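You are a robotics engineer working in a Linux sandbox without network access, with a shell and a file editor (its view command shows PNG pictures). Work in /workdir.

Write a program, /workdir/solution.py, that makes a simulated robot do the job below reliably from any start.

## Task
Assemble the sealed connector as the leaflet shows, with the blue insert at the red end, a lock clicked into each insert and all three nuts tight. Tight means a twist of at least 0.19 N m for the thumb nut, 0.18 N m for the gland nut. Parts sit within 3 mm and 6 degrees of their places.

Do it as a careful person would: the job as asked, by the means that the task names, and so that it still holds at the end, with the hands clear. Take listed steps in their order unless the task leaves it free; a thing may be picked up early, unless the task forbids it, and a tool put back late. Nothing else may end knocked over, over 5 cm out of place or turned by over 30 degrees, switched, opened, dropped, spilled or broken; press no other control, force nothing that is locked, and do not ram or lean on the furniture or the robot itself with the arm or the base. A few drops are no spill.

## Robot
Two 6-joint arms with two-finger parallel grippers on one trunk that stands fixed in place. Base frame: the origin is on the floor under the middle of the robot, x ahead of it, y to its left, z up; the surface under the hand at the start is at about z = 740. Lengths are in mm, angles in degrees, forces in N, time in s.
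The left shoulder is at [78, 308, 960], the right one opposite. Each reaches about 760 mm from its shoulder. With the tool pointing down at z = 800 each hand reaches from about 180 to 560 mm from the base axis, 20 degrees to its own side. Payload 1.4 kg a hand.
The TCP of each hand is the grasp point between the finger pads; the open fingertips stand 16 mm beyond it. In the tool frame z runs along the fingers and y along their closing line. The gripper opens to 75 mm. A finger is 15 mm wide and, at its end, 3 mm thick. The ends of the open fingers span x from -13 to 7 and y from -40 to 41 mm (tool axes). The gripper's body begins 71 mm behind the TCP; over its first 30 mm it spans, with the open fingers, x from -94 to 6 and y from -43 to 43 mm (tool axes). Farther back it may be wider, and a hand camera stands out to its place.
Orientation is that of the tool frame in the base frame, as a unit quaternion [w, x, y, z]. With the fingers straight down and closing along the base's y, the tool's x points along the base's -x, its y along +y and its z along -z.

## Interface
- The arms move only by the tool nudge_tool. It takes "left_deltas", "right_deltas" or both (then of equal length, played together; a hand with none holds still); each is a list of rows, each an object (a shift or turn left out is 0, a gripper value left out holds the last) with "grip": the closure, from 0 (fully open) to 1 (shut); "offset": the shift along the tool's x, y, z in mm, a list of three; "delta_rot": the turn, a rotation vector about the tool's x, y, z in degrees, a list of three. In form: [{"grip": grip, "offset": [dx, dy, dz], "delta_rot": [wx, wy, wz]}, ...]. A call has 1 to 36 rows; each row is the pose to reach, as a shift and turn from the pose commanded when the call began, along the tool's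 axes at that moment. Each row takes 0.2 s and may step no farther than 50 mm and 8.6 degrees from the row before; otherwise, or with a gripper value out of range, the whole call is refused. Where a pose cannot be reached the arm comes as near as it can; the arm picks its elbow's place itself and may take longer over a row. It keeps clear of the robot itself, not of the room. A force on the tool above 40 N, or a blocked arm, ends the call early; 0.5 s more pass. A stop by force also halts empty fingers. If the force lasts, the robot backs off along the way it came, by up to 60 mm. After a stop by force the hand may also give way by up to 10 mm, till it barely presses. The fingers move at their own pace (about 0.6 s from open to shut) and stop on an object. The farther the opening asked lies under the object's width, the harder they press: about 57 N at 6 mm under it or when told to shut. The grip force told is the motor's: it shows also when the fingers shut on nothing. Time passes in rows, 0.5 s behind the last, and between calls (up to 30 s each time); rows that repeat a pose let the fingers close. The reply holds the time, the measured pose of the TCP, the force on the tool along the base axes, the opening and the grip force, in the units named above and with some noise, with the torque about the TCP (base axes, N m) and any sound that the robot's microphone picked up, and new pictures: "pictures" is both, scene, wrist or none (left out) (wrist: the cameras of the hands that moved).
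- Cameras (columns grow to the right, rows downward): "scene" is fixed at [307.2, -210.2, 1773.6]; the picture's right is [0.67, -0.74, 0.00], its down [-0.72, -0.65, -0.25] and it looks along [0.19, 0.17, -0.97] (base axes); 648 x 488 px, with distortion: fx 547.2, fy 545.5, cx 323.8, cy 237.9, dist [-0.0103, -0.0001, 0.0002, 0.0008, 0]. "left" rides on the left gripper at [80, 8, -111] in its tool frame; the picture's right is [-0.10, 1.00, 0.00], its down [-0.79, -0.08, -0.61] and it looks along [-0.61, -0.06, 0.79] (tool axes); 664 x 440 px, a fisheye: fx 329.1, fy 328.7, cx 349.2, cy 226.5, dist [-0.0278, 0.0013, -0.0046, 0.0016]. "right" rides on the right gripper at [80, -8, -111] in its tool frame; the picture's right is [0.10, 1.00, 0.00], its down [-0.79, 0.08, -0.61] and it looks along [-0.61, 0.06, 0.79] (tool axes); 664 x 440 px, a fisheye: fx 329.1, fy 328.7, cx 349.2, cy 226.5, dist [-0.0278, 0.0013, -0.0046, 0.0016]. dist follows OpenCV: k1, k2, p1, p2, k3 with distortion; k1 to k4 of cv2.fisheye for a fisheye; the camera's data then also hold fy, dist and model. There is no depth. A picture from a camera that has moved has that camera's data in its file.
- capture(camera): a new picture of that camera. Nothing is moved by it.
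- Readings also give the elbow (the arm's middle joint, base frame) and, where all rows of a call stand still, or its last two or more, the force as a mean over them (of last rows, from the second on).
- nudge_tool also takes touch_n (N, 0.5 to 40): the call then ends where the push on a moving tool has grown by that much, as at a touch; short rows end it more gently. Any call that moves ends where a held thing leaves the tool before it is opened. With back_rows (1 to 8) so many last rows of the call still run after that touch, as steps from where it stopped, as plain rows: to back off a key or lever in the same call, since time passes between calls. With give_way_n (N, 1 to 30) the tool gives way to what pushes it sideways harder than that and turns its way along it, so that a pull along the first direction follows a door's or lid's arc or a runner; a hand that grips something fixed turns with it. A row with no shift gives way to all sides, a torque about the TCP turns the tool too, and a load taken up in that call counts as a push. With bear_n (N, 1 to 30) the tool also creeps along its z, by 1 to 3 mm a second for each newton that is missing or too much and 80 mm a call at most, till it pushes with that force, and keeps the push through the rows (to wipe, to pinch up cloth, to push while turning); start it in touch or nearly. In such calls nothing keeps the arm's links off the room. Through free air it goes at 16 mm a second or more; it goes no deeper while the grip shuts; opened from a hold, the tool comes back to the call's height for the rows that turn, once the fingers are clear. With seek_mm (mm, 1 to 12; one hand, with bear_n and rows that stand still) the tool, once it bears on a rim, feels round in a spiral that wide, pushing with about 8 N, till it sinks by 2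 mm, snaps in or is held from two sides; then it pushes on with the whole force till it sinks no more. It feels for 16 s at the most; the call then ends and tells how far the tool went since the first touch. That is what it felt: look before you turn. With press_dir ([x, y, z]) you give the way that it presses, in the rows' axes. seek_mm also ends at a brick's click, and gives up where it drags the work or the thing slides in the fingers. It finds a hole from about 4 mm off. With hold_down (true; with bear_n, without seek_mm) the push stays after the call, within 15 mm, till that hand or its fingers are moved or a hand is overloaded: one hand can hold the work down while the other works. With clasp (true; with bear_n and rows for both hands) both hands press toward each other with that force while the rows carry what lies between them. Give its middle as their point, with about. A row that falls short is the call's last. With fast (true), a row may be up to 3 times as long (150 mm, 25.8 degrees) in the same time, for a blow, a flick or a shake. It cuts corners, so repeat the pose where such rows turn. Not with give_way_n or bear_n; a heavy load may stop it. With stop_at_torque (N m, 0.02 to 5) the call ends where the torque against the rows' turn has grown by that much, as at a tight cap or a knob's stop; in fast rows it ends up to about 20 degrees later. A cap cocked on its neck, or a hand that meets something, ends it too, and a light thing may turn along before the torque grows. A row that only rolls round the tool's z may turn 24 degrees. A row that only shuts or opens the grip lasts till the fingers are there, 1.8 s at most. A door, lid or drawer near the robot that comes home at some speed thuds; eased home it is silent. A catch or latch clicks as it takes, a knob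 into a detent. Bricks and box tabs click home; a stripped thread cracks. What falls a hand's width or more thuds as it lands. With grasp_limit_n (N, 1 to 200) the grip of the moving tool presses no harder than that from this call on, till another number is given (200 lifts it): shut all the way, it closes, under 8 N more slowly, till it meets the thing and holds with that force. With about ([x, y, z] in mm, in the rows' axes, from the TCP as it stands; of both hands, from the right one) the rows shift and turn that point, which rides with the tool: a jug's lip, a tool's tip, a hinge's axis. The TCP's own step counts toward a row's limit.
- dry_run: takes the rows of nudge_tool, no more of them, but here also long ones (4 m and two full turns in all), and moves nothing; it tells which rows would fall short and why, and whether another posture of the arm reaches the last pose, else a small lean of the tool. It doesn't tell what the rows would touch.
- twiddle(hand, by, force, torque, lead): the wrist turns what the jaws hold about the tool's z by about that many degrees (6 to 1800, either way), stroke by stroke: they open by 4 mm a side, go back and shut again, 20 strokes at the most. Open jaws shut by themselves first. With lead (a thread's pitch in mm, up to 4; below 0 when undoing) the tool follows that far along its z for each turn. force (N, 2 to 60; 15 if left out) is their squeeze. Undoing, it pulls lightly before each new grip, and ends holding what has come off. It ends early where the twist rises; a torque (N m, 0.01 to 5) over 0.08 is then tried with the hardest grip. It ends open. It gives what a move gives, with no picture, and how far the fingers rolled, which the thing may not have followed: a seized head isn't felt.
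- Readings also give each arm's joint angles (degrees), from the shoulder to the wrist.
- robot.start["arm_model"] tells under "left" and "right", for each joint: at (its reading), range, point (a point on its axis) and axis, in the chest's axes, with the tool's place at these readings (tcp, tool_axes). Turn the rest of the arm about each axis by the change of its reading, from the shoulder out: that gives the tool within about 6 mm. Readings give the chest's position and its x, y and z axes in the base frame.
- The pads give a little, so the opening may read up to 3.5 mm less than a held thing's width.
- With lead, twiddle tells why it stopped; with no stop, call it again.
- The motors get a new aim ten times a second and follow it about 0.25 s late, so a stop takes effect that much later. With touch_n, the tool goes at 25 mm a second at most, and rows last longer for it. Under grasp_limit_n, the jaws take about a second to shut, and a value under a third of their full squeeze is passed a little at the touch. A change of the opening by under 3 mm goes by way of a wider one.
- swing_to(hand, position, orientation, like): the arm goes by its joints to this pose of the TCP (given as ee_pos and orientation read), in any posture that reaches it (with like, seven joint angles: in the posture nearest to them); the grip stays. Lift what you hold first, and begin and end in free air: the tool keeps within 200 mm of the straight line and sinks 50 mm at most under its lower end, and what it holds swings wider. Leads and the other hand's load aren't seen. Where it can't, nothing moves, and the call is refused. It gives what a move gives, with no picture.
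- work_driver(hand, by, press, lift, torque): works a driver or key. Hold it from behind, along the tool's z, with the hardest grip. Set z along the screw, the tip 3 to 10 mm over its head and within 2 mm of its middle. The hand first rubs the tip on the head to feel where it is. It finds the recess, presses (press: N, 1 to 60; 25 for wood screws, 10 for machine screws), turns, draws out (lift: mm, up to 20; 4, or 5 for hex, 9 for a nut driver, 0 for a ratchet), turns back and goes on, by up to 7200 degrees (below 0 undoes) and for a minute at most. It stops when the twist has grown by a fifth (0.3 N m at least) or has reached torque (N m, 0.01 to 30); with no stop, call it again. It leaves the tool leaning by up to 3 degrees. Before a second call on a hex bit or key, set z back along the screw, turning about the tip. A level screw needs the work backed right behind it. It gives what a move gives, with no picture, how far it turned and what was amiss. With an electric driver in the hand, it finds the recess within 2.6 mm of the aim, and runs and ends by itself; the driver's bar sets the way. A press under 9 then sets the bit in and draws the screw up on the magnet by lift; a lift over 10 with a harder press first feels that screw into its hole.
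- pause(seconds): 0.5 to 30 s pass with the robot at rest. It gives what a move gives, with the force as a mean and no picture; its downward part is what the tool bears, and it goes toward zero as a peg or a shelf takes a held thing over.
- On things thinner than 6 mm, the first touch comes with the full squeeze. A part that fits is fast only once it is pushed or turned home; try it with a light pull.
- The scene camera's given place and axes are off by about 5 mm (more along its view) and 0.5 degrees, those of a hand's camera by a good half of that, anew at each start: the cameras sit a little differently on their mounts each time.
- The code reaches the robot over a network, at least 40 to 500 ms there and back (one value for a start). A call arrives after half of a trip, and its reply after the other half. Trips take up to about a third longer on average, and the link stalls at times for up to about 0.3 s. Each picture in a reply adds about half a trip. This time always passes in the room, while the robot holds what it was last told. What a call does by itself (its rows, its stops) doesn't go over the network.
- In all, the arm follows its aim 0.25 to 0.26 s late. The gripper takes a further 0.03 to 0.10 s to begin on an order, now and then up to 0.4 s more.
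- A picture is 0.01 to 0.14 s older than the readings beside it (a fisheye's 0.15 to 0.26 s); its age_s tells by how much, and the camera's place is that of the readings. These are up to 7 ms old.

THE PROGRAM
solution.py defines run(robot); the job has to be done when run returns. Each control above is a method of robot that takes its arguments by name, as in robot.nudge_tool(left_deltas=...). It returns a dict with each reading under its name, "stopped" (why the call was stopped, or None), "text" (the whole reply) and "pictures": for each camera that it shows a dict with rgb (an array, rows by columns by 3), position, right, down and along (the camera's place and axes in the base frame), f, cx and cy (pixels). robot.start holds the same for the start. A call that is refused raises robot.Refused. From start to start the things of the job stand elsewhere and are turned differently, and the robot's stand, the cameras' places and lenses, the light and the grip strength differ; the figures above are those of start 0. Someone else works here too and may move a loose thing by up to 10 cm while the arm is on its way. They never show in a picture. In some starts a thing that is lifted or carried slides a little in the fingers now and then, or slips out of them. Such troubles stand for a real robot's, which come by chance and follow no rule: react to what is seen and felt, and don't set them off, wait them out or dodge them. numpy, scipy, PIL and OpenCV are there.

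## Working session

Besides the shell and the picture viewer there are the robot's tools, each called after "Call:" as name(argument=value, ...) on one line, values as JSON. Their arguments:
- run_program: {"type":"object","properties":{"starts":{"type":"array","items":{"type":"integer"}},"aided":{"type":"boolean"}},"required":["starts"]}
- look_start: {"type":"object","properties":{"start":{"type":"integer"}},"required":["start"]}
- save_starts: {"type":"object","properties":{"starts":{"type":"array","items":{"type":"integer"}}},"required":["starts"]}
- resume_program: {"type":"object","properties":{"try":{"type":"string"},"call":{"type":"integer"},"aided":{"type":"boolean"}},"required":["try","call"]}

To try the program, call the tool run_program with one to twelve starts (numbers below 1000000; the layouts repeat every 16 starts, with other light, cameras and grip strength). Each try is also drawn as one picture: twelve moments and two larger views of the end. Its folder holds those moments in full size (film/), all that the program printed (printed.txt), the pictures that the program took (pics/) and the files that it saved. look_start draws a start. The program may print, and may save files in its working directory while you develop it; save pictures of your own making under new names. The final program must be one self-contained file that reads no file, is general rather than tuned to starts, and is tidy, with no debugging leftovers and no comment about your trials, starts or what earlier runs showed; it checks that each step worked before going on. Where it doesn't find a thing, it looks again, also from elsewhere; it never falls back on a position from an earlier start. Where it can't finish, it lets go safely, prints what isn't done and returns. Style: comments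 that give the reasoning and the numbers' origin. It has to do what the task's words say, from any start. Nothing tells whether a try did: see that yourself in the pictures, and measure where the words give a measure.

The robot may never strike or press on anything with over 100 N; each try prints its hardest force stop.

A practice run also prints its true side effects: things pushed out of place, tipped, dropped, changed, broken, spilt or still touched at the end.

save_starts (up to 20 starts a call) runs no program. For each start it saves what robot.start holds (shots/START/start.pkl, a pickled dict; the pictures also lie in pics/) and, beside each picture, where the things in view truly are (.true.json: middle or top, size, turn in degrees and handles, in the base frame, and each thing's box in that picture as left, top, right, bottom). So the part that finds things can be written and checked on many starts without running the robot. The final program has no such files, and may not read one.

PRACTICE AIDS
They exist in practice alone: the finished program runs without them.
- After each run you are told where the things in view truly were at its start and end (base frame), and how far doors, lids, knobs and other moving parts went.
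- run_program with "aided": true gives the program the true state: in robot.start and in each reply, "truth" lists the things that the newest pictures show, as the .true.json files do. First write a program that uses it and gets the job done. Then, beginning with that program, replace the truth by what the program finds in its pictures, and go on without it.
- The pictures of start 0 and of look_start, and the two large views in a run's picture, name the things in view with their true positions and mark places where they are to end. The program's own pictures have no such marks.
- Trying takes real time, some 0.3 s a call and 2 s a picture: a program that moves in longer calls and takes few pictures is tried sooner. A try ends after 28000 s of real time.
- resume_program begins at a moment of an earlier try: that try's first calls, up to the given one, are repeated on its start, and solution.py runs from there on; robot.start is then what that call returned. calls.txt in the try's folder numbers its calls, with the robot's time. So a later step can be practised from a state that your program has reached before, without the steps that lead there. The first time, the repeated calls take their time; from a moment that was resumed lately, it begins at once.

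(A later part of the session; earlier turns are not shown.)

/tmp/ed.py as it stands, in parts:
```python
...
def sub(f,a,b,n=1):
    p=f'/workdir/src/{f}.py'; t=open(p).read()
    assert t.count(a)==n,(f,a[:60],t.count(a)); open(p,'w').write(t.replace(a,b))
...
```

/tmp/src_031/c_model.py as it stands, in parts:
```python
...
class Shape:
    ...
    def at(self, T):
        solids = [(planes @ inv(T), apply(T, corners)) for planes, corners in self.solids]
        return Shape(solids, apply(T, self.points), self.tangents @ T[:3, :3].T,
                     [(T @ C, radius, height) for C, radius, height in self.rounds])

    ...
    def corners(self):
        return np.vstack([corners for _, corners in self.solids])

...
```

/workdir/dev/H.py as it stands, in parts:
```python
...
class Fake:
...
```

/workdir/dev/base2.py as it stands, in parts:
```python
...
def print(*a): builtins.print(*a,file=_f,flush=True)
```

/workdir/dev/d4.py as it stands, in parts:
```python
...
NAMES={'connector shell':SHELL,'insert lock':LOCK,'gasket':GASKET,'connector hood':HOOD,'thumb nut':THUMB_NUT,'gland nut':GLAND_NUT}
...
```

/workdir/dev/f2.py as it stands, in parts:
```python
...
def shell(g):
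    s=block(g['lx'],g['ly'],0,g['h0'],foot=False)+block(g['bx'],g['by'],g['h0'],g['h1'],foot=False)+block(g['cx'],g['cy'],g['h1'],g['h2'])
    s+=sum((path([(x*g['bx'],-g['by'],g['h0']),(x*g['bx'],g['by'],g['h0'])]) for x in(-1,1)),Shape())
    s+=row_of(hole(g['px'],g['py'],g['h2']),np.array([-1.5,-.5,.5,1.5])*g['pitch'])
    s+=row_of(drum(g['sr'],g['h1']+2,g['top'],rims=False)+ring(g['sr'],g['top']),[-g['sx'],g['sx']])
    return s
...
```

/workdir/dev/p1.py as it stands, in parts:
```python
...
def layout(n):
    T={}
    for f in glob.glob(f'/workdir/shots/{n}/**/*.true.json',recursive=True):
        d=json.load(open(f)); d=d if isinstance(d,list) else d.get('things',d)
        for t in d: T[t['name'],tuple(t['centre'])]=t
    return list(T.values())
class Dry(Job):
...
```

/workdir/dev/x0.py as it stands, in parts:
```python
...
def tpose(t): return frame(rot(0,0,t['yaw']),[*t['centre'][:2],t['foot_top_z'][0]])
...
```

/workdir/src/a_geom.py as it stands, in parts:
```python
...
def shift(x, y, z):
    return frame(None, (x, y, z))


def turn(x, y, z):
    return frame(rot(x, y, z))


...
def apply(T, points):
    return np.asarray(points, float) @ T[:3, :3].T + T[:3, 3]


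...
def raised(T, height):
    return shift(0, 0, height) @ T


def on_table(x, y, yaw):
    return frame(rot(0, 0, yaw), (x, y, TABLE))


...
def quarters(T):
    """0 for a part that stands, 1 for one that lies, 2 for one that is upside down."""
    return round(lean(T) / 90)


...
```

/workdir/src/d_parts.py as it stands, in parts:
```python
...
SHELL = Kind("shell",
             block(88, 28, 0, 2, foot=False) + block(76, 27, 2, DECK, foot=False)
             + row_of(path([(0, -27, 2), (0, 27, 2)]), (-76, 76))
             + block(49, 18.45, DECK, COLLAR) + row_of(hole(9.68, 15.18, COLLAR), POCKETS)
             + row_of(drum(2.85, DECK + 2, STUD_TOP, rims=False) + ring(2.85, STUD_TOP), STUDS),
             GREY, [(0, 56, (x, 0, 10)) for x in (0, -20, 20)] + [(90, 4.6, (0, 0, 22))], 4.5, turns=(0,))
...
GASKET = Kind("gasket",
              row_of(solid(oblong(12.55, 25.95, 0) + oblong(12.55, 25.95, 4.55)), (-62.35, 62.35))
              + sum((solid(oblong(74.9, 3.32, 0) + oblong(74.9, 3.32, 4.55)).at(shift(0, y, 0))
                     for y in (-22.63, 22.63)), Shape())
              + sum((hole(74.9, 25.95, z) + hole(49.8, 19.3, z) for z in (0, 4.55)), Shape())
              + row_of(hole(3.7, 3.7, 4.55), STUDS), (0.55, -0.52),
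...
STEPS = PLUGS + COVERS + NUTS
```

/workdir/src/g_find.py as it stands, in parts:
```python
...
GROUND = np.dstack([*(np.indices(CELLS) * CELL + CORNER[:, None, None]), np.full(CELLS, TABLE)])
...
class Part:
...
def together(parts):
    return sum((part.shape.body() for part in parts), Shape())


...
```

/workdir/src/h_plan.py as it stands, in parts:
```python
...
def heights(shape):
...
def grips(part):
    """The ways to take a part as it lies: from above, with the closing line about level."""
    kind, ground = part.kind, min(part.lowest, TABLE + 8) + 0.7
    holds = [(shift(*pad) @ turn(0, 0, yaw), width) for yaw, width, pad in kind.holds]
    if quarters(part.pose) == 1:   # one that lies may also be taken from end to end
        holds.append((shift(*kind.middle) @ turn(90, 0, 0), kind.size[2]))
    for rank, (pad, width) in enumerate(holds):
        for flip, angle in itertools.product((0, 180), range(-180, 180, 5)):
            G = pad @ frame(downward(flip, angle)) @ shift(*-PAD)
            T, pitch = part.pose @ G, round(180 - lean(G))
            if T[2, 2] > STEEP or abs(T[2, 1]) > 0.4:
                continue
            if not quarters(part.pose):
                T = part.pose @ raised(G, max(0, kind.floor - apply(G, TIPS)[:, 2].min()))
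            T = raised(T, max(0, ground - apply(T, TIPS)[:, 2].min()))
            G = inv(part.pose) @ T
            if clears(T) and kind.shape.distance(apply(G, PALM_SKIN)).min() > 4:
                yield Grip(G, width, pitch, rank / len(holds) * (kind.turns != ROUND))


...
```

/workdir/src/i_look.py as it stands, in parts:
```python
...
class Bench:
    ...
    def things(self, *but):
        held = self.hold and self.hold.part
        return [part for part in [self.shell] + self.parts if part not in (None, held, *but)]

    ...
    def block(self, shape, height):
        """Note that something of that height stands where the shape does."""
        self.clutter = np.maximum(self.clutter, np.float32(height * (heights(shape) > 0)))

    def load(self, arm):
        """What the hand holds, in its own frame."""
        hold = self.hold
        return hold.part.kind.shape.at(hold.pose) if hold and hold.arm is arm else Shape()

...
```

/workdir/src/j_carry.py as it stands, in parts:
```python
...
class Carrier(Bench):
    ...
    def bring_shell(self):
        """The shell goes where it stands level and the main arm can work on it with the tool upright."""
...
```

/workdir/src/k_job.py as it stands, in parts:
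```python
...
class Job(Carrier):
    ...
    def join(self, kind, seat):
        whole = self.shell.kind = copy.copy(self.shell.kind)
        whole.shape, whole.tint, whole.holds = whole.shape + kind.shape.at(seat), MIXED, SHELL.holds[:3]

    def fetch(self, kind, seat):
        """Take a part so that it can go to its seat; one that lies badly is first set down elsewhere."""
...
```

```bash
cd /workdir/dev; cat p1.py d4.py e10.py H.py build.py lg.sh ed.py; ls ../runs | tail -30
```

```text
# offline planning rehearsal on the true layouts
from d4 import *
import json
def layout(n):
    T={}
    for f in glob.glob(f'/workdir/shots/{n}/**/*.true.json',recursive=True):
        d=json.load(open(f)); d=d if isinstance(d,list) else d.get('things',d)
        for t in d: T[t['name'],tuple(t['centre'])]=t
    return list(T.values())
class Dry(Job):
    def pick(s,part,move):
        if move.cost==math.inf: raise Setback('inf '+part.kind.name)
        s.hold=Hold(move.arm,part,move.grip,inv(move.grip.pose)); s.out.append(f'{part.kind.name[:3]}:{move.arm.side[0]}{move.grip.pitch}w{move.grip.width:.0f}c{move.cost:.0f}'); return True
    def put(s,goal): s.hold.part.pose=goal; s.hold=None; s.out[-1]+=f'>({goal[0,3]:.0f},{goal[1,3]:.0f})'
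S.log=lambda *a:None
for n in map(int,sys.argv[1:]):
    j=Dry(Fake(pickle.load(open(f'/workdir/shots/{n}/start.pkl','rb')))); j.out=[]; t0=time.time()
    for t in layout(n):
        k=NAMES.get(t['name']); P=tpose(t)
        if k is None: j.clutter=np.maximum(j.clutter,heights(block(t['size'][0]/2+2,t['size'][1]/2+2,0,t['size'][2]+4).at(P)))
        elif k is SHELL: j.shell=Part(k,P)
        else: j.parts.append(Part(k,P@k.rests[1] if t['tilt']>45 else raised(P,t['centre'][2]-742.3-P[2,3]+740) if k is GASKET else P))
    j.top=(GROUND[...,0]>min(245,together(j.things()).corners[:,0].min()-3))&(GROUND[...,1]>min(-280,together(j.things()).corners[:,1].min()-3)); j.main=j.arms[1]
    try:
        for k,seat in STEPS:
            j.fetch(k,seat); j.parts.remove(j.hold.part); j.hold=None; j.join(k,seat)
    except Setback as e: j.out.append(f'FAIL {e}')
    print(n,' '.join(o for o in j.out if '>' in o or 'FAIL' in o or not re.search(r':r-?[05]w\d+c[0-4]$',o)),round(time.time()-t0),flush=True) if (re:=__import__('re')) else 0
from d2 import *
NAMES={'connector shell':SHELL,'insert lock':LOCK,'gasket':GASKET,'connector hood':HOOD,'thumb nut':THUMB_NUT,'gland nut':GLAND_NUT}
NAMES.update({k.name.replace(' ',' contact '):k for k in INSERTS})
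def report(run,T,shell,parts,t0):
    out=[]; T=[t for t in T if t['name'] in NAMES]; used=set()
    for p in [shell]+parts:
        c=[t for t in T if NAMES[t['name']] is p.kind]; t=min(c,key=lambda t:norm(np.array(t['centre'])[:2]-p.middle[:2])); used.add(id(t))
        e=p.middle-t['centre']; dy=(heading(p.pose)-t['yaw']+180)%360-180 if p.kind is SHELL else (heading(p.pose)-t['yaw']+90)%180-90
        if p.kind.turns==ROUND or t['tilt']>45: dy=0
        out.append((norm(e[:2]),abs(e[2]),abs(dy),abs(lean(p.pose)-t['tilt']),p.kind.name))
    A=np.array([o[:4] for o in out])
    print(run,len(parts),'med',np.median(A,0).round(1),'bad',[(o[4],*np.round(o[:4]).tolist()) for o in out if o[0]>6 or o[1]>4 or o[2]>6 or o[3]>6],'miss',[(t['name'],t['centre']) for t in T if id(t) not in used],round(time.time()-t0),flush=True)
if __name__=='__main__':
  L=[]; S.log=lambda *a:L.append(a)
  for run in sys.argv[1:]:
    robot,arms,views,T=prep(run); t0=time.time(); L.clear()
    print(' '.join(f'{m:.2f}' for m,p,v in glimpses(views))) if os.environ.get('G') else 0; shell,parts,top=take_stock(list(arms.values()),views); report(run,T,shell,parts,t0); print('    top',GROUND[top].min(0)[:2],GROUND[top].max(0)[1],end='')
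    print('   ',' '.join(a[1][:3]+':'+','.join(str(x[0]) for x in a[2]) for a in L))
from d4 import *
import copy
def stock(run):
    f=f'/tmp/stock_{run}.pkl'
    robot,arms,views,T=prep(run)
    if os.path.exists(f) and not os.environ.get('NEW'):
        err,plays,poses,top=pickle.load(open(f,'rb'))
        for a,e in zip(arms.values(),err): a.correct(e)
        for v,p in zip(views,plays): v.play=p; v.place()
        K={k.name:k for k in NAMES.values()}; P=[Part(K[n],p) for n,p in poses]
        return arms,views,T,P[0],P[1:],top
    shell,parts,top=take_stock(list(arms.values()),views)
    pickle.dump(([a.errors for a in arms.values()],[v.play for v in views],[(p.kind.name,p.pose) for p in [shell]+parts],top),open(f,'wb'))
    return arms,views,T,shell,parts,top
def picture(run,fn=None):
    arms,views,T,shell,parts,top=stock(run)
    c=(fn or carve)(views,together([shell]+parts)); h=heights(together([shell]+parts))
    off=shell.pose[:2,3]-[t for t in T if t['name']=='connector shell'][0]['centre'][:2]
    im=np.dstack([np.clip(h*3+60*(h>0),0,255),top*40,np.clip(c*4+80*(c>0),0,255)]).astype(np.uint8)
    im=cv2.resize(im,None,fx=2,fy=2,interpolation=0)
    for t in T:
        if t['name'] in NAMES or 'size' not in t or 'yaw' not in t: continue
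        P=apply(on_table(*(np.array(t['centre'][:2])+off),t['yaw']),oblong(t['size'][0]/2,t['size'][1]/2,0))
        cv2.polylines(im,[cv2.convexHull(((P[:,:2]-CORNER)[:,::-1]).astype(np.int32))],True,(255,255,255),1)
    im=im[60:600,160:1040][::-1,::-1].copy(); cv2.putText(im,run,(5,15),0,.5,(0,255,255))
    return im
if __name__=='__main__':
    S.log=lambda *a:0
    sheet([picture(r) for r in sys.argv[1:]],width=1800)
import os,sys,pickle,glob,time,subprocess
os.environ['OFFLINE']='1'
subprocess.run([sys.executable,'/workdir/dev/build.py','lib'])
sys.path.insert(0,'/workdir/dev')
import S
from S import *
class Fake:
    def __init__(s,start): s.start=start; s.truth=start.get('truth')
def records(run):
    f=open(f'/workdir/runs/{run}/views.pkl','rb')
    while True:
        try: yield pickle.load(f)
        except EOFError: return
def load(run,only=None,calibrated=False):
    robot=Fake(pickle.load(open(f'/workdir/runs/{run}/start.pkl','rb')))
    arms={s:Arm(robot,s) for s in('left','right')}; views=[]
    for i,v in enumerate(records(run)):
        if only is not None and i not in only: views.append(None); continue
        a=arms[v['side']]; a.reading=v['reading']; a.opening=v['opening']
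        if calibrated: a.correct(v['errors']); a.mount=v['mount']
        d=dict(v['data']); d['rgb']=cv2.imdecode(d['rgb'],1)
        w=View(d,a); w.truth=v['truth']; w.call=v['call']; w.rec=v; views.append(w)
    return robot,arms,views
def tpose(t):
    return frame(rot(0,0,t['yaw']),[*t['centre'][:2],t['foot_top_z'][0]])
def overlay(view,items,scale=3,pad=25,box=None):
    """items: (shape,pose) ; crop round them"""
    U=[]
    for shape,pose in items:
        p,_=shape.edges(apply(inv(pose),view.eye)); U.append(view.project(apply(pose,p)))
    A=np.vstack(U) if U else None
    x0,y0,x1,y1=box or (*np.maximum(A.min(0)-pad,0).astype(int),*np.minimum(A.max(0)+pad,view.size).astype(int))
    im=view.data['rgb'][y0:y1,x0:x1,::-1]
    if im.size==0: return np.zeros((10,10,3),np.uint8)
    im=cv2.resize(im,None,fx=scale,fy=scale,interpolation=cv2.INTER_CUBIC)
    for k,uv in enumerate(U):
        for u in (uv-[x0,y0]+.5)*scale-.5: cv2.circle(im,tuple((u*16).astype(int)),12,[(0,255,0),(255,0,255),(255,255,0)][k%3],-1,cv2.LINE_AA,4)
    return im
def sheet(ims,out='/tmp/a.png',width=1900):
    rows=[[]]
    for i in ims:
        i=i[:,:width]
        if sum(j.shape[1]+4 for j in rows[-1])+i.shape[1]>width: rows.append([])
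        rows[-1].append(i)
    H=sum(max(j.shape[0] for j in r)+4 for r in rows if r); M=np.zeros((H,max(sum(j.shape[1]+4 for j in r) for r in rows),3),np.uint8); y=0
    for r in rows:
        if not r: continue
        x=0
        for j in r: M[y:y+j.shape[0],x:x+j.shape[1]]=j; x+=j.shape[1]+4
        y+=max(j.shape[0] for j in r)+4
    cv2.imwrite(out,M)
RUNS=[f'005_start{s}' for s in (0,1,2,3,4,5,6,9,12,13,14,15)]
def dims(make,g,obs,its=6,fixed=(),prior=1.0,verbose=True):
    """obs: list of dict(views,pose,spread,prior,margin); joint fit of shape numbers"""
    keys=[k for k in g if k not in fixed]
    for it in range(its):
        A=np.zeros((len(keys),)*2);b=np.zeros(len(keys)); sh=make(g); sc=[]
        alt=[make({**g,k:g[k]+.003}) for k in keys]
        for o in obs:
            f=Fit(o['views'],sh,o['pose'],o['spread'],prior=o['prior'],windows=(3,2,1.5) if it else (5,3.5,2.5,2),margin=o.get('margin',1.0)); o['pose']=P=f.pose; sc.append(f.score); o['score']=f.score
            if f.score<o.get('least',.4): continue
            Jp=[];Jg=[];M=[];W=[]; c=apply(P,f.pivot)
            for v in o['views']:
                eye=apply(inv(P),v.eye); E=lambda s:Shape((),s.points,s.tangents,s.rounds).edges(eye)
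                p,t=E(sh); vis=~sh.hides(p,eye); p=apply(P,p); vis&=v.shows(p) if o.get('margin',1) else True
                if not vis.any(): continue
                uv,n=v.normals(p,t@P[:3,:3].T); w=3 if it<its-2 else 2; m,con=v.find_edges(uv,n,w)
                sl=np.stack([((v.project(p+.05*a)-uv)*n).sum(1)/.05 for a in np.eye(3)],1)
                Jp.append(np.c_[sl,np.radians(np.cross(p-c,sl))])
                Jg.append(np.stack([((apply(P,q)-p)*sl).sum(1)/.003 if len(q:=E(s)[0])==len(p) else 0*m for s in alt],1))
                M.append(m);W.append(vis*np.clip(con/FAINT-.8,0,1)/(1+(m/(.3*w))**2))
            Jp,Jg,M,W=np.vstack(Jp),np.vstack(Jg),np.concatenate(M),np.concatenate(W)
            St=np.diag(1/np.array(o['spread'],float)**2); back=np.r_[apply(o['prior'],f.pivot)-c,rotvec(o['prior'][:3,:3]@P[:3,:3].T)]
            Hpp=Jp.T@(Jp*W[:,None])+St;Hpg=Jp.T@(Jg*W[:,None]);K=np.linalg.solve(Hpp,Hpg)
            A+=Jg.T@(Jg*W[:,None])-Hpg.T@K;b+=Jg.T@(W*M)-K.T@(Jp.T@(W*M)+St@back)
        x=np.linalg.solve(A+prior*np.eye(len(keys)),b)
        for k,d in zip(keys,x): g[k]+=float(d)
        if verbose and it in(0,its-2,its-1): print({k:round(x,2) for k,x in g.items()},'score',np.round(np.percentile(sc,[10,50,90]),2))
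    return g
import sys,glob,re
# build.py [final|dbg] [extra files...] : joins src/*.py into solution.py
mode=sys.argv[1]; extra=sys.argv[2:]
files=sorted(f for f in glob.glob('/workdir/src/*.py') if not f.endswith('z_dbg.py'))
txt=''.join(open(f).read() for f in files)
if mode=='final':
    txt=''.join(l for l in txt.splitlines(True) if not l.rstrip().endswith('# DBG'))
else:
    txt+='\n'+open('/workdir/src/z_dbg.py').read()
for f in extra: txt+='\n'+open(f).read()
open('/workdir/dev/S.py' if mode=='lib' else '/workdir/solution.py','w').write(txt)
#!/bin/bash
# lg.sh run pattern [width]
grep -hE "$2" /workdir/runs/$1/out.txt | sed -E "s/np.float64\(([^)]*)\)/\1/g; s/  +/ /g; s/\[ /[/g; s/\.0([], )])/\1/g; s/\.([] ])/\1/g" | cut -c1-${3:-170}
import sys
def sub(f,a,b,n=1):
    p=f'/workdir/src/{f}.py'; t=open(p).read()
    assert t.count(a)==n,(f,a[:60],t.count(a)); open(p,'w').write(t.replace(a,b))
def between(f,a,b,new):
    p=f'/workdir/src/{f}.py'; t=open(p).read()
    assert t.count(a)==1,(f,a,t.count(a)); i=t.index(a); j=t.index(b,i+1) if b else len(t); open(p,'w').write(t[:i]+new+t[j:])
014_start7
015_start7
016_start7
017_start7
018_start7
019_start7
020_start7
021_start7
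022_start7
023_start2
023_start4
023_start5
023_start7
024_start7
025_start2
025_start5
025_start7
025_start8
026_start5
027_start2
028_start8
029_start7
030_start5
031_start0
031_start1
031_start3
031_start4
031_start6
031_start8
tmp
```

```bash
cd /workdir/dev; export OMP_NUM_THREADS=1; cat d2.py; python build.py lib; (timeout 500 python p1.py 0 4 1 2 > /tmp/p1a.txt 2>&1 &) ; sleep 3; NEW=1 timeout 500 python d4.py 031_start0 031_start6 031_start4 2>&1 | tail -20; cat /tmp/p1a.txt
```

```text
from H import *
def prep(run,n=None):
    n=n or (14 if run<'023' else 20 if run<'024' else int(os.environ.get('N',20)))
    robot,arms,views=load(run,range(n)); views=views[:n]
    for a in arms.values():
        vs=[v for v in views if v.arm is a][:7 if run<'023' else 6]; find_mount(a,vs); a.table_colour=table_colour(vs)
    T={(t['name'],tuple(t['centre'])):t for v in views for t in v.truth}
    return robot,arms,views,list(T.values())
def calibrated(run,n=20,upto=None):
    """survey views under the calibration that the run reached"""
    robot,arms,views=load(run,range(n+12),True)
    views=views[:n]
    for a in arms.values(): a.table_colour=table_colour([v for v in views if v.arm is a][:6])
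    for v in views: v.place()
    T={(t['name'],tuple(t['centre'])):t for v in views for t in v.truth}
    return robot,arms,views,list(T.values())
031_start0 13 med [6.  0.2 0.3 0. ] bad [('shell', 6.0, 0.0, 0.0, 0.0), ('thumb nut', 6.0, 0.0, 0.0, 0.0), ('lock', 6.0, 1.0, 0.0, 2.0), ('lock', 6.0, 0.0, 0.0, 0.0), ('lock', 6.0, 0.0, 1.0, 1.0), ('gland nut', 7.0, 0.0, 0.0, 0.0), ('thumb nut', 6.0, 0.0, 0.0, 0.0)] miss [] 56
    top [ 302. -380.] 558.0    hoo:0.95 blu:0.94 whi:0.39,0.37 gre:0.92 yel:0.99 gla:0.64,0.43 gas:0.98 thu:0.83,0.36,0.33 loc:0.9,0.89,0.88,0.86,0.27 whi:0.88,0.35 gla:0.68,0.47 thu:0.93
031_start6 13 med [4.6 0.1 0.3 0. ] bad [] miss [] 54
    top [ 252. -314.] 558.0    hoo:0.95 blu:0.98 whi:0.95,0.41 gre:0.97 yel:0.97 gla:0.71,0.28 gas:0.93 thu:0.84,0.84,0.38 loc:0.95,0.82,0.81,0.8,0.2 gla:0.72,0.34
031_start4 13 med [1.9 0.2 0.2 0.1] bad [] miss [] 59
    top [ 254. -276.] 558.0    hoo:0.95 blu:0.93 whi:0.87,0.36 gre:0.89 yel:0.93 gla:0.74,0.37 gas:0.81,0.26 thu:0.93,0.89 loc:0.85,0.84,0.83,0.8
0 she:r25w56c7>(300,-60) blu:l55w30c13>(360,-10) blu:r10w30c1 gre:l45w19c8>(360,-10) gre:r10w30c3 yel:r10w30c2 loc:l10w24c6 loc:l10w24c6 loc:l15w24c8 loc:l45w24c7>(360,0) gas:r25w52c12 thu:r10w26c1 9
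4 thu:r0w26c4>(300,-60) she:r20w56c8>(390,-240) blu:l20w30c4>(300,10) whi:l5w19c4>(300,40) gre:l25w19c4>(300,-10) yel:l10w19c4>(300,50) loc:l25w8c4>(300,30) loc:l5w24c3>(300,50) loc:l50w24c8>(300,-10) loc:l100w24c7>(305,-1) loc:r45w24c12>(480,-170) hoo:r15w52c2 18
1 she:r25w56c6>(380,-220) blu:l25w19c4>(310,-70) whi:r10w30c5 gre:l10w30c2>(310,-70) yel:l10w30c2>(310,-70) loc:l5w24c1>(310,-70) loc:l10w24c1>(310,-70) loc:l30w8c4>(300,-60) loc:l10w24c1>(310,-70) gas:r15w52c40 hoo:r10w52c2 thu:r10w26c1 thu:r10w26c1 11
2 she:r15w56c7>(450,-130) blu:l15w30c3>(300,50) gre:l25w30c3>(320,0) yel:r15w30c4 loc:r10w24c2 loc:r15w24c5 loc:l10w24c1>(310,30) loc:l35w24c4>(340,-10) gas:r5w52c10 hoo:r10w52c2 10
```

```bash
cd /workdir/dev; export OMP_NUM_THREADS=1; (timeout 500 python p1.py 3 5 6 7 8 9 10 11 12 13 14 15 > /tmp/p1a.txt 2>&1 &) ; sleep 3; NEW=1 timeout 560 python e10.py 031_start6 031_start0 031_start4 031_start1 2>&1 | tail -20; cat /tmp/p1a.txt
```

```text
3 thu:r5w26c1>(400,-180) she:r20w56c3>(310,-40) blu:l35w19c5>(380,-20) blu:r10w30c1 whi:r10w30c2 gre:l30w19c4>(380,-20) gre:r10w30c1 yel:l10w30c6 loc:l10w24c5 loc:l5w24c6 loc:l0w24c9 loc:l25w8c3>(380,-30) loc:r10w24c1 gas:r25w52c4 hoo:r15w52c2 thu:r10w26c1 thu:r10w26c1 13
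5 thu:r5w26c1>(310,-150) she:r20w56c3>(430,-150) blu:l30w30c3>(310,-80) whi:l10w30c2>(310,-80) gre:l30w30c3>(310,-80) yel:l10w30c2>(310,-80) loc:l15w24c2>(310,-80) loc:l10w24c2>(310,-80) loc:l10w24c2>(310,-80) loc:l10w24c2>(310,-80) hoo:r20w52c2 thu:r10w26c2 gla:r10w34c2 16
6 gla:r5w34c3>(300,20) thu:r0w26c4>(300,-40) she:r20w56c5>(400,-190) blu:r30w30c4>(450,-240) blu:r10w30c1 whi:r10w30c2 gre:l25w19c5>(300,-80) loc:r25w24c19 loc:l10w24c3>(300,60) loc:r10w24c1 loc:l5w24c3>(300,60) loc:r10w24c1 gas:r0w52c5 hoo:r15w52c2 thu:r10w26c2 gla:r10w34c1 19
7 thu:r0w26c2>(310,-190) she:r15w56c3>(420,-160) blu:r35w19c5>(360,-130) blu:r10w30c1 whi:l10w30c5>(310,-110) gre:l15w30c5>(310,-110) yel:r10w30c3 loc:r10w24c2 loc:r20w24c16 loc:l30w8c6>(340,-120) loc:l10w24c3>(310,-110) hoo:r15w52c2 thu:r10w26c2 14
8 she:r25w56c8>(400,-240) blu:l10w30c2>(310,-80) whi:r15w30c4 gre:l10w30c2>(310,-80) yel:l15w30c2>(310,-80) loc:r20w24c9 loc:l10w24c1>(310,-70) loc:l10w24c2>(310,-70) loc:l25w24c3>(310,-80) gas:r10w52c2 hoo:r15w52c2 thu:r10w26c1 thu:r10w26c2 gla:r10w34c1 10
9 gla:r5w34c4>(480,-250) thu:r0w26c3>(300,50) she:r20w56c5>(410,-160) blu:r20w30c9 whi:l15w30c5>(400,-50) whi:r10w30c1 gre:l40w30c8>(400,-50) gre:r10w30c2 yel:r10w30c2 loc:r35w24c5>(350,-130) loc:r10w24c1 loc:l15w24c4>(400,-40) loc:r10w24c1 loc:l35w24c6>(400,-50) loc:r10w24c2 loc:l10w24c8>(400,-40) loc:r10w24c2 hoo:r15w52c2 gla:r10w34c1 20
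10 she:r10w56c7>(390,-80) blu:l10w30c1>(310,40) whi:r10w30c3 gre:r35w30c4>(310,40) gre:r10w30c2 yel:r10w30c1 loc:r10w24c2 loc:l10w24c6 loc:l15w24c8 gas:r15w52c2 hoo:r10w52c2 thu:r10w26c2 gla:r10w34c3 7
11 she:r10w56c8>(440,-120) blu:r20w30c9 whi:r10w30c3 gre:l20w19c3>(350,10) loc:r10w24c2 loc:l15w24c2>(310,30) loc:l10w24c1>(310,30) gas:r0w52c10 hoo:r10w52c2 thu:r10w26c2 thu:r20w26c3 9
12 thu:r0w26c1>(330,-220) she:r25w5c11>(440,-200) blu:l35w19c5>(300,50) whi:r10w30c2 gre:r15w30c4 yel:l10w30c2>(310,40) loc:r10w24c2 loc:l20w24c2>(310,40) loc:r10w24c2 loc:l10w24c1>(310,40) loc:l35w24c5>(310,40) gas:r5w52c23 hoo:r15w52c2 thu:r10w26c2 14
13 thu:r10w26c2>(360,-80) she:r20w56c5>(400,-220) blu:l40w30c6>(300,-90) gre:r35w30c4>(450,-150) gre:r10w30c1 yel:l10w30c3>(300,-90) loc:r25w24c17 loc:l10w24c2>(310,-90) loc:l10w24c2>(310,-90) loc:l10w24c2>(310,-90) gas:r10w52c14 hoo:r30w22c6 thu:r10w26c1 thu:r10w26c1 16
14 gla:r5w34c108>(280,-70) she:r20w56c8>(370,-190) blu:l30w30c6>(410,-60) blu:r10w30c1 gre:l20w30c5>(410,-60) gre:r10w30c1 yel:r15w30c4 loc:r25w8c3>(420,-90) loc:l15w24c4>(410,-60) loc:r10w24c1 loc:l20w24c5>(410,-60) loc:r10w24c1 loc:l30w24c6>(410,-60) loc:r10w24c1 hoo:r15w52c2 thu:r10w26c1 15
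15 thu:r5w26c2>(350,-160) she:r10w56c4>(450,-150) blu:r20w30c11 whi:r10w30c5 gre:l25w30c5>(300,-110) yel:l5w30c3>(300,-50) loc:l0w24c2>(300,-40) loc:l5w24c3>(300,-40) loc:l5w24c3>(300,-40) gas:r15w52c13 hoo:r50w52c12>(290,60) thu:r10w26c2 thu:r10w26c2 17
```

View /tmp/a.png

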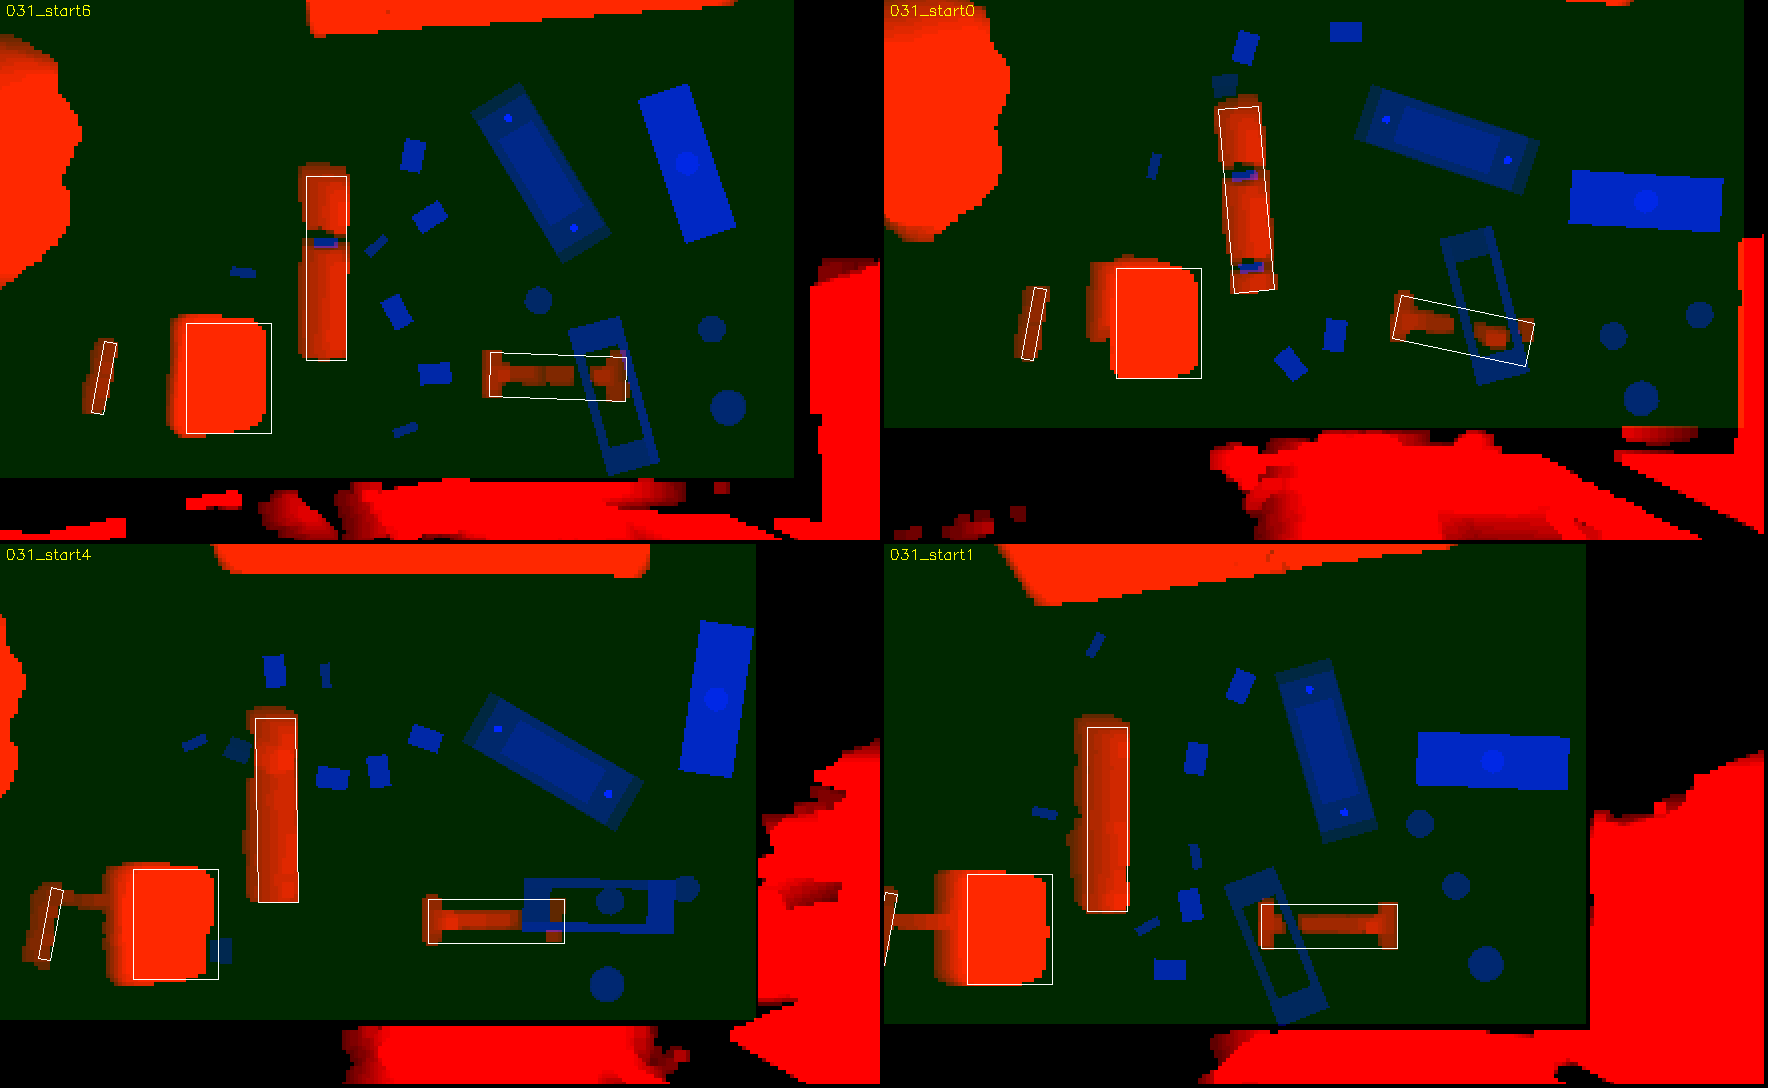

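```bash
cd /workdir/dev; export OMP_NUM_THREADS=1; cat > p2.py <<'E'
# rehearsal with fallen parts
import sys; A=sys.argv[1:]; sys.argv=sys.argv[:1]
from p1 import *
def setup(n):
    j=Dry(Fake(pickle.load(open(f'/workdir/shots/{n}/start.pkl','rb')))); j.out=[]
    for t in layout(n):
        k=NAMES.get(t['name']); P=tpose(t)
        if k is None: j.clutter=np.maximum(j.clutter,heights(block(t['size'][0]/2+2,t['size'][1]/2+2,0,t['size'][2]+4).at(P)))
        elif k is SHELL: j.shell=Part(k,P)
        else: j.parts.append(Part(k,P@k.rests[1] if t['tilt']>45 else raised(P,t['centre'][2]-742.3-P[2,3]+740) if k is GASKET else P))
    j.top=(GROUND[...,0]>min(245,together(j.things()).corners[:,0].min()-3))&(GROUND[...,1]>min(-280,together(j.things()).corners[:,1].min()-3)); j.main=j.arms[1]
    return j
if __name__=='__main__':
  rng=np.random.default_rng(int(A[0]))
  for n in map(int,A[1:]):
    j=setup(n); j.bring_shell()
    for k,seat in (STEPS[0],STEPS[4],STEPS[9],STEPS[10],STEPS[12]):
      for r in range(1,len(k.rests)):
        keep_=list(j.parts); part=[p for p in j.parts if p.kind is k][0]; old=part.pose
        j.parts=[p for p in j.parts if p.kind is not k or p is part]
        part.pose=on_table(*old[:2,3],rng.uniform(0,360))@k.rests[r]; j.out=[]; t0=time.time(); sh=j.shell.pose; others=[(p,p.pose) for p in j.parts]
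        try: j.fetch(k,seat)
        except Setback as e: j.out.append(f'FAIL {e}')
        j.hold=None; print(n,k.name,r,old[:2,3].round(),' '.join(j.out),round(time.time()-t0),flush=True)
        for p,P in others: p.pose=P
        part.pose=old; j.parts=keep_; j.shell.pose=sh
E
(timeout 560 python p2.py 1 1 8 > /tmp/p2a.txt 2>&1 &); sleep 2; timeout 560 python p2.py 2 2 6; sleep 20; cat /tmp/p2a.txt
```

```text
2 blue insert 1 [501.  39.] blu:l50w30c12>(370,-10) blu:r5w30c2 1
2 blue insert 2 [501.  39.] blu:r130w19c8>(375,-293) blu:r50w19c7>(420,-260) blu:r5w30c2 4
2 blue insert 3 [501.  39.] blu:r155w19c6>(380,-290) blu:r135w19c10>(385,-267) blu:r50w19c7>(380,-290) blu:r5w30c1 9
2 lock 1 [391. 107.] loc:r110w24c5>(387,-270) loc:r50w24c6>(400,-230) loc:r0w24c2 3
2 lock 2 [391. 107.] loc:r100w8c5>(363,-300) loc:r50w8c6>(410,-290) loc:r5w24c2 3
2 lock 3 [391. 107.] loc:r160w24c4>(380,-240) loc:r140w8c10>(365,-231) loc:r50w8c7>(410,-290) loc:r5w24c2 6
2 hood 1 [ 542. -286.] hoo:r105w22c4>(450,-262) hoo:r50w22c7>(450,-280) hoo:r5w52c2 5
2 thumb nut 1 [ 293. -170.] thu:r175w26c4>(370,-310) thu:r175w26c3>(370,-310) thu:r175w26c3>(370,-310) thu:r175w26c3>(370,-310) thu:r175w26c3>(370,-310) thu:r175w26c3>(370,-310) thu:r175w26c3>(370,-310) thu:r175w26c3>(370,-310) thu:r175w26c3>(370,-310) thu:r175w26c3>(370,-310) FAIL no good grip on the thumb nut was found 220
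2 thumb nut 2 [ 293. -170.] thu:r45w26c32 2
Still running in the background as job /tmp/bash_jobs.1000/0eecb246451a (pid 9139).
```

```bash
cd /workdir/dev; kill -- -$(cat /tmp/bash_jobs.1000/0eecb246451a/pid); pkill -f p2.py; cat /tmp/p2a.txt; export OMP_NUM_THREADS=1
python - <<'E'
from ed import *
sub('h_plan','''            if not quarters(part.pose):
                T = part.pose @ raised(G, max(0, kind.floor - apply(G, TIPS)[:, 2].min()))
''','''            T = part.pose @ raised(G, max(0, floor - apply(G, TIPS)[:, 2].min()))
''')
sub('h_plan','''    holds = [(shift(*pad) @ turn(0, 0, yaw), width) for yaw, width, pad in kind.holds]
''','''    floor = 0 if quarters(part.pose) else kind.floor
    holds = [(shift(*pad) @ turn(0, 0, yaw), width) for yaw, width, pad in kind.holds]
''')
E
sed -i 's/for k,seat in (STEPS\[0\],STEPS\[4\],STEPS\[9\],STEPS\[10\],STEPS\[12\]):/for k,seat in [STEPS[int(i)] for i in os.environ.get("K","0 4 9 10 12").split()]:/' p2.py; python build.py lib
(K=12 timeout 200 python p2.py 1 1 > /tmp/p2a.txt 2>&1 &); sleep 2; K=10 timeout 200 python p2.py 2 2; sleep 5; cat /tmp/p2a.txt
```

```text
1 blue insert 1 [592. 123.] blu:l45w30c9>(350,-90) blu:r10w30c1 1
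1 blue insert 2 [592. 123.] blu:l90w36c7>(309,-76) blu:r55w19c8>(440,-140) blu:r10w30c1 4
1 blue insert 3 [592. 123.] blu:l135w19c26>(287,-43) blu:l50w19c16>(400,-50) blu:r5w30c1 4
1 lock 1 [422. 168.] loc:l100w24c5>(305,-51) loc:r45w24c9>(380,-260) loc:r10w24c2 3
1 lock 2 [422. 168.] loc:l95w8c5>(303,10) loc:r40w8c8>(340,-80) loc:r10w24c1 3
1 lock 3 [422. 168.] loc:l140w8c10>(345,-61) loc:r40w8c8>(340,-80) loc:r10w24c1 3
1 hood 1 [ 518. -129.] hoo:r45w22c10>(450,-120) hoo:r10w52c1 1
1 thumb nut 1 [455. -57.] thu:r165w26c4>(390,-110) thu:r175w26c4>(380,-110) thu:r175w26c4>(380,-110) thu:r175w26c4>(380,-110) thu:r175w26c4>(380,-110) thu:r175w26c4>(380,-110) thu:r175w26c4>(380,-110) thu:r175w26c4>(380,-110) thu:r175w26c4>(380,-110) thu:r175w26c4>(380,-110) FAIL no good grip on the thumb nut was found 232
1 thumb nut 2 [455. -57.] thu:r45w26c31 2
1 gland nut 1 [ 315. -122.] gla:r175w34c4>(310,-90) gla:r175w34c4>(310,-90) gla:r175w34c4>(310,-90) gla:r175w34c4>(310,-90) gla:r175w34c4>(310,-90) gla:r175w34c4>(310,-90) gla:r175w34c4>(310,-90) gla:r175w34c4>(310,-90) gla:r175w34c4>(310,-90) gla:r175w34c4>(310,-90) FAIL no good grip on the gland nut was found 297
1 gland nut 2 [ 315. -122.] gla:r50w34c50 2
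8 blue insert 1 [496. 111.] blu:r45w30c7>(350,-90) blu:r5w30c1 1
2 thumb nut 1 [ 293. -170.] thu:r140w26c12>(367,-294) thu:r45w26c8>(410,-300) thu:r10w26c2 3
2 thumb nut 2 [ 293. -170.] thu:r45w26c6>(410,-300) thu:r10w26c2 1
1 gland nut 1 [ 315. -122.] gla:r140w34c13>(406,-48) gla:l45w34c6>(310,-80) gla:r10w34c1 4
1 gland nut 2 [ 315. -122.] gla:r90w34c4>(314,-118) gla:r45w34c6>(310,-80) gla:r10w34c1 4bash: kill: (-9139) - No such process
```

```bash
cd /workdir/dev; for s in 0 1 3 4 6 8; do echo "== $s"; ./lg.sh 031_start$s "SEEK|SETBACK|TASK fit the (gas|hoo|thu|gla)|END" 120 | head -40; done
```

```text
== 0
[514] SETBACK fit the lock no good grip on the lock was found
[526] SETBACK fit the lock the fingers did not close on the lock
[537] SETBACK fit the lock the fingers did not close on the lock
[691] SETBACK fit the lock no good grip on the lock was found
[846] SETBACK fit the lock no good grip on the lock was found
[1001] SETBACK fit the lock no good grip on the lock was found
[1003] END ['fit the lock', 'click the locks home', 'fit the gasket', 'fit the hood', 'fit the thumb nut', 'tighten the 
== 1
[356] SETBACK fit the lock the shell is not where it was
[403] SETBACK fit the lock the lock does not go in
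[482] SETBACK fit the lock the lock does not go in
[512] SETBACK fit the lock no lock was found
[528] SETBACK fit the lock no lock was found
[543] SETBACK fit the lock no lock was found
[579] SETBACK fit the lock no lock was found
[594] SETBACK fit the lock no lock was found
[596] END ['fit the lock', 'click the locks home', 'fit the gasket', 'fit the hood', 'fit the thumb nut', 'tighten the t
== 3
[385] TASK fit the gasket 0
[393] SETBACK fit the gasket the right arm was stopped on its way
[396] TASK fit the gasket 1
[427] TASK fit the hood 0
[458] TASK fit the thumb nut 0
[607] TASK fit the thumb nut 0
[757] TASK fit the gland nut 0
[771] SEEK [-0.9 -2 71.5] [0.8 0.2 8.2]
[853] END []
== 4
[135] SETBACK fit the white insert the right arm was stopped on its way
[146] SETBACK fit the white insert the fingers did not close on the white insert
[154] SETBACK fit the white insert the white insert has slipped
[155] SETBACK fit the white insert the right arm was stopped on its way
[191] SETBACK fit the white insert the fingers did not close on the white insert
[380] SETBACK fit the lock the fingers did not close on the lock
[437] SETBACK fit the lock the fingers did not close on the lock
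[448] SETBACK fit the lock the fingers did not close on the lock
[490] SETBACK fit the lock the fingers did not close on the lock
[623] SETBACK fit the lock the fingers did not close on the lock
[775] SETBACK fit the lock no good grip on the lock was found
[927] SETBACK fit the lock no good grip on the lock was found
[928] END ['fit the lock', 'fit the lock', 'click the locks home', 'fit the gasket', 'fit the hood', 'fit the thumb nut'
== 6
[260] SETBACK fit the green insert no good grip on the green insert was found
[411] SETBACK fit the green insert no good grip on the green insert was found
[480] SETBACK fit the green insert the fingers did not close on the green insert
[489] SETBACK fit the green insert the fingers did not close on the green insert
[710] TASK fit the gasket 0
[734] SEEK [-0.6 0.7 15.8] [-1.2 1.4 6.7]
[737] TASK fit the hood 0
[766] TASK fit the thumb nut 0
[780] SEEK [-65.3 -0.4 71.9] [-0.1 -0.6 8 ]
[916] TASK fit the thumb nut 0
[931] SEEK [62.1 -0.1 80 ] [-0.1 -0.7 8.5]
[932] SEEK [62.3 0.5 80.1] [-0 -0.5 8.3]
[933] SETBACK fit the thumb nut the thumb nut does not go down
[935] SETBACK fit the thumb nut the right arm was stopped on its way
[937] SETBACK fit the thumb nut the right arm was stopped on its way
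[939] SETBACK fit the thumb nut the right arm was stopped on its way
[941] SETBACK fit the thumb nut the right arm was stopped on its way
[943] SETBACK fit the thumb nut the right arm was stopped on its way
[946] END ['fit the thumb nut', 'tighten the thumb nut', 'fit the gland nut', 'tighten the gland nut']
== 8
[281] TASK fit the gasket 0
[313] TASK fit the hood 0
[342] TASK fit the thumb nut 0
[491] TASK fit the thumb nut 0
[640] TASK fit the gland nut 0
[653] SEEK [1.5 0.3 78.3] [-0.3 -0.6 8.7]
[654] SEEK [0.9 0.6 78.3] [-0.3 -0.3 8.7]
[655] SETBACK fit the gland nut the gland nut does not go down
[658] SETBACK fit the gland nut the right arm was stopped on its way
[662] SETBACK fit the gland nut the right arm was stopped on its way
[666] SETBACK fit the gland nut the right arm was stopped on its way
[670] SETBACK fit the gland nut the right arm was stopped on its way
[674] SETBACK fit the gland nut the right arm was stopped on its way
[677] END ['fit the gland nut', 'tighten the gland nut']
```

```bash
cd /workdir/dev; awk '/^\[92[3-9]\]|^\[93[0-2]\]/' ../runs/031_start6/out.txt | sed -E "s/np.float64\(([^)]*)\)/\1/g; s/  +/ /g" | cut -c1-330; echo; awk '/^\[64[7-9]\]|^\[65[0-4]\]/' ../runs/031_start8/out.txt | sed -E "s/np.float64\(([^)]*)\)/\1/g; s/  +/ /g" | cut -c1-330
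```

```text
[923] r 2 at [429.6 -57.8 759. ] err [ 0.1 0. -0.1 0. -0.1 0. ] F [-0.7 -0.6 -0.4] w 23.2 
[924] r 4 at [430.2 -59.3 788.1] err [ 0.5 -1.4 -0.9 -0.1 0.2 -0.1] F [ 0.2 0.3 -0.8] w 23.2 
[924] view 215
[924] HAND 0.96 0.94 55 [-0.1 -0.1 -0.2] [ 0. 0.8 -0. ] 23.2
[925] r 12 at [294.5 -49.3 861.4] err [ 0.2 -0.5 0.9 0.1 0.1 -0.4] F [-0.7 -0.3 -0.5] w 23.2 
[925] view 216
[925] HAND 0.94 0.94 55 [ 0.1 -0. -0.1] [ 0. 0.3 -0. ] 23.2
[925] SHELL 0.72 504 [ 0.9 2.1 -2.1 -0.1 -0.2 -0.3] [298. 17.] -94
[926] r 6 at [295.5 -48.9 843.7] err [-0.4 0.3 -0.9 -0.1 -0.3 0.2] F [-0.3 0. -0. ] w 23.2 
[926] view 217
[926] HAND 0.97 0.97 56 [ 0.1 0. -0.1] [-0. 0.1 0. ] 23.2
[926] SHELL 0.72 466 [-0.1 0. -0.2 -0. 0.2 0.1] [300. 16.] -94
[927] r 5 at [296.9 -49.2 844.4] err [ 0.7 0.2 0.2 -0. 0. 0. ] F [-0.5 1.2 1.3] w 23.2 
[928] r 3 at [296.8 -49.5 841.9] err [ 0.7 -0.1 0.8 -0.1 0.2 0. ] F [-1.1 -0.7 0. ] w 23.2 
[928] DOWN 81.5 [64. 0.6 82.3] [-1.1 -0.7 0. ]
[929] r 3 at [296.8 -48.5 840.1] err [ 0.7 0.8 2. -0. 0. 0. ] F [-1.8 -1.1 0.8] w 23.2 
[929] DOWN 78.5 [63.1 0.6 80.5] [-1.8 -1.1 0.8]
[930] r 3 at [297.3 -49. 839.4] err [ 1.3 0.3 4.3 -0.1 0.2 0. ] F [ 0.3 -0.5 11.2] w 23.2 
[930] DOWN 75.5 [63.6 1.1 79.8] [ 0.3 -0.5 11.2]
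[931] r 2 at [296.2 -47.5 839.6] err [-1.1 1.5 0.2 0.1 -0.1 -0. ] F [-0.1 -0.7 8.5] w 23.2 {'bear_n': 8, 'seek_mm': 4, 'press_dir': [0.19556063718553832, -0.06772146636519376, 0.9783505712048899]} the right tool went since the first touch: [0.1, 0.6, 0.0]
[931] SEEK [62.1 -0.1 80. ] [-0.1 -0.7 8.5]
[932] r 2 at [296.7 -47.8 839.7] err [ 0.5 -0.3 0.1 0.5 -0.1 -0.1] F [-0. -0.5 8.3] w 23.2 {'bear_n': 8, 'seek_mm': 4, 'press_dir': [0.19729460187719605, -0.06679937760190499, 0.9780657867557359]} the right tool went since the first touch: [0.0, 0.4, 0.0]
[932] SEEK [62.3 0.5 80.1] [-0. -0.5 8.3]

[647] r 4 at [ 290. -193.3 785. ] err [-0.2 -0. -1.7 -0. 0.2 0. ] F [ 0.2 -0.1 -0.4] w 32.2 
[647] view 127
[647] HAND 0.7 0.68 141 [-1.1 -0.2 -2.1] [-0.3 -1.1 0.1] 32.2
[648] r 18 at [ 354. -114.5 855.8] err [-0.7 0.3 1.3 0.2 -0. 0.3] F [0.5 0.2 0.1] w 32.2 
[648] view 128
[648] HAND 0.62 0.64 144 [ 0.2 -0.1 -0.4] [-0.3 -0.1 0.1] 32.2
[648] SHELL 0.73 576 [-0.7 1.3 -1.1 0.1 -1.1 -0.1] [ 353. -113.] -48
[649] r 6 at [ 353.7 -111.3 838.4] err [-0.1 0.4 -0.7 -0.4 0. -0.4] F [-1. -0.4 0.2] w 32.2 
[649] view 129
[649] HAND 0.61 0.62 144 [ 0.1 0. -0.3] [-0.1 0.5 0. ] 32.2
[649] SHELL 0.76 525 [ 1.3 0.2 -0.4 -0. 0.1 -0. ] [ 354. -112.] -48
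[650] r 5 at [ 355.8 -114.2 838.3] err [ 0.8 -1.5 -0.2 -0.1 0. 0.2] F [-1.1 -0.2 0.5] w 32.2 
[651] r 3 at [ 355.8 -114. 836.5] err [ 0.8 -1.3 1. -0.2 0. 0.1] F [-0.3 -0.6 1.9] w 32.2 
[651] DOWN 78.0 [ 1.5 -0.3 79.1] [-0.3 -0.6 1.9]
[652] r 3 at [ 356. -114.1 835.8] err [ 1. -1.4 3.3 -0.1 0.1 0.2] F [ 0.2 -0.4 9.4] w 32.2 
[652] DOWN 75.0 [ 1.7 -0.2 78.4] [ 0.2 -0.4 9.4]
[653] r 2 at [ 356.1 -113.9 835.7] err [ 0.1 0.1 -0.1 1. -0.6 0.8] F [-0.3 -0.6 8.7] w 32.2 {'bear_n': 8, 'seek_mm': 4, 'press_dir': [0.2872830945929395, -0.022093540264343858, 0.9575908829138319]} the right tool went since the first touch: [0.1, 0.7, 0.0]
[653] SEEK [ 1.5 0.3 78.3] [-0.3 -0.6 8.7]
[654] r 2 at [ 356.1 -113.2 835.7] err [ 0. 0.7 0.1 -0.1 0.5 -0. ] F [-0.3 -0.3 8.7] w 32.2 {'bear_n': 8, 'seek_mm': 4, 'press_dir': [0.30431133758932355, -0.032154733996447915, 0.9520297699632163]} the right tool went since the first touch: [0.1, 0.7, -0.1]
[654] SEEK [ 0.9 0.6 78.3] [-0.3 -0.3 8.7]
```

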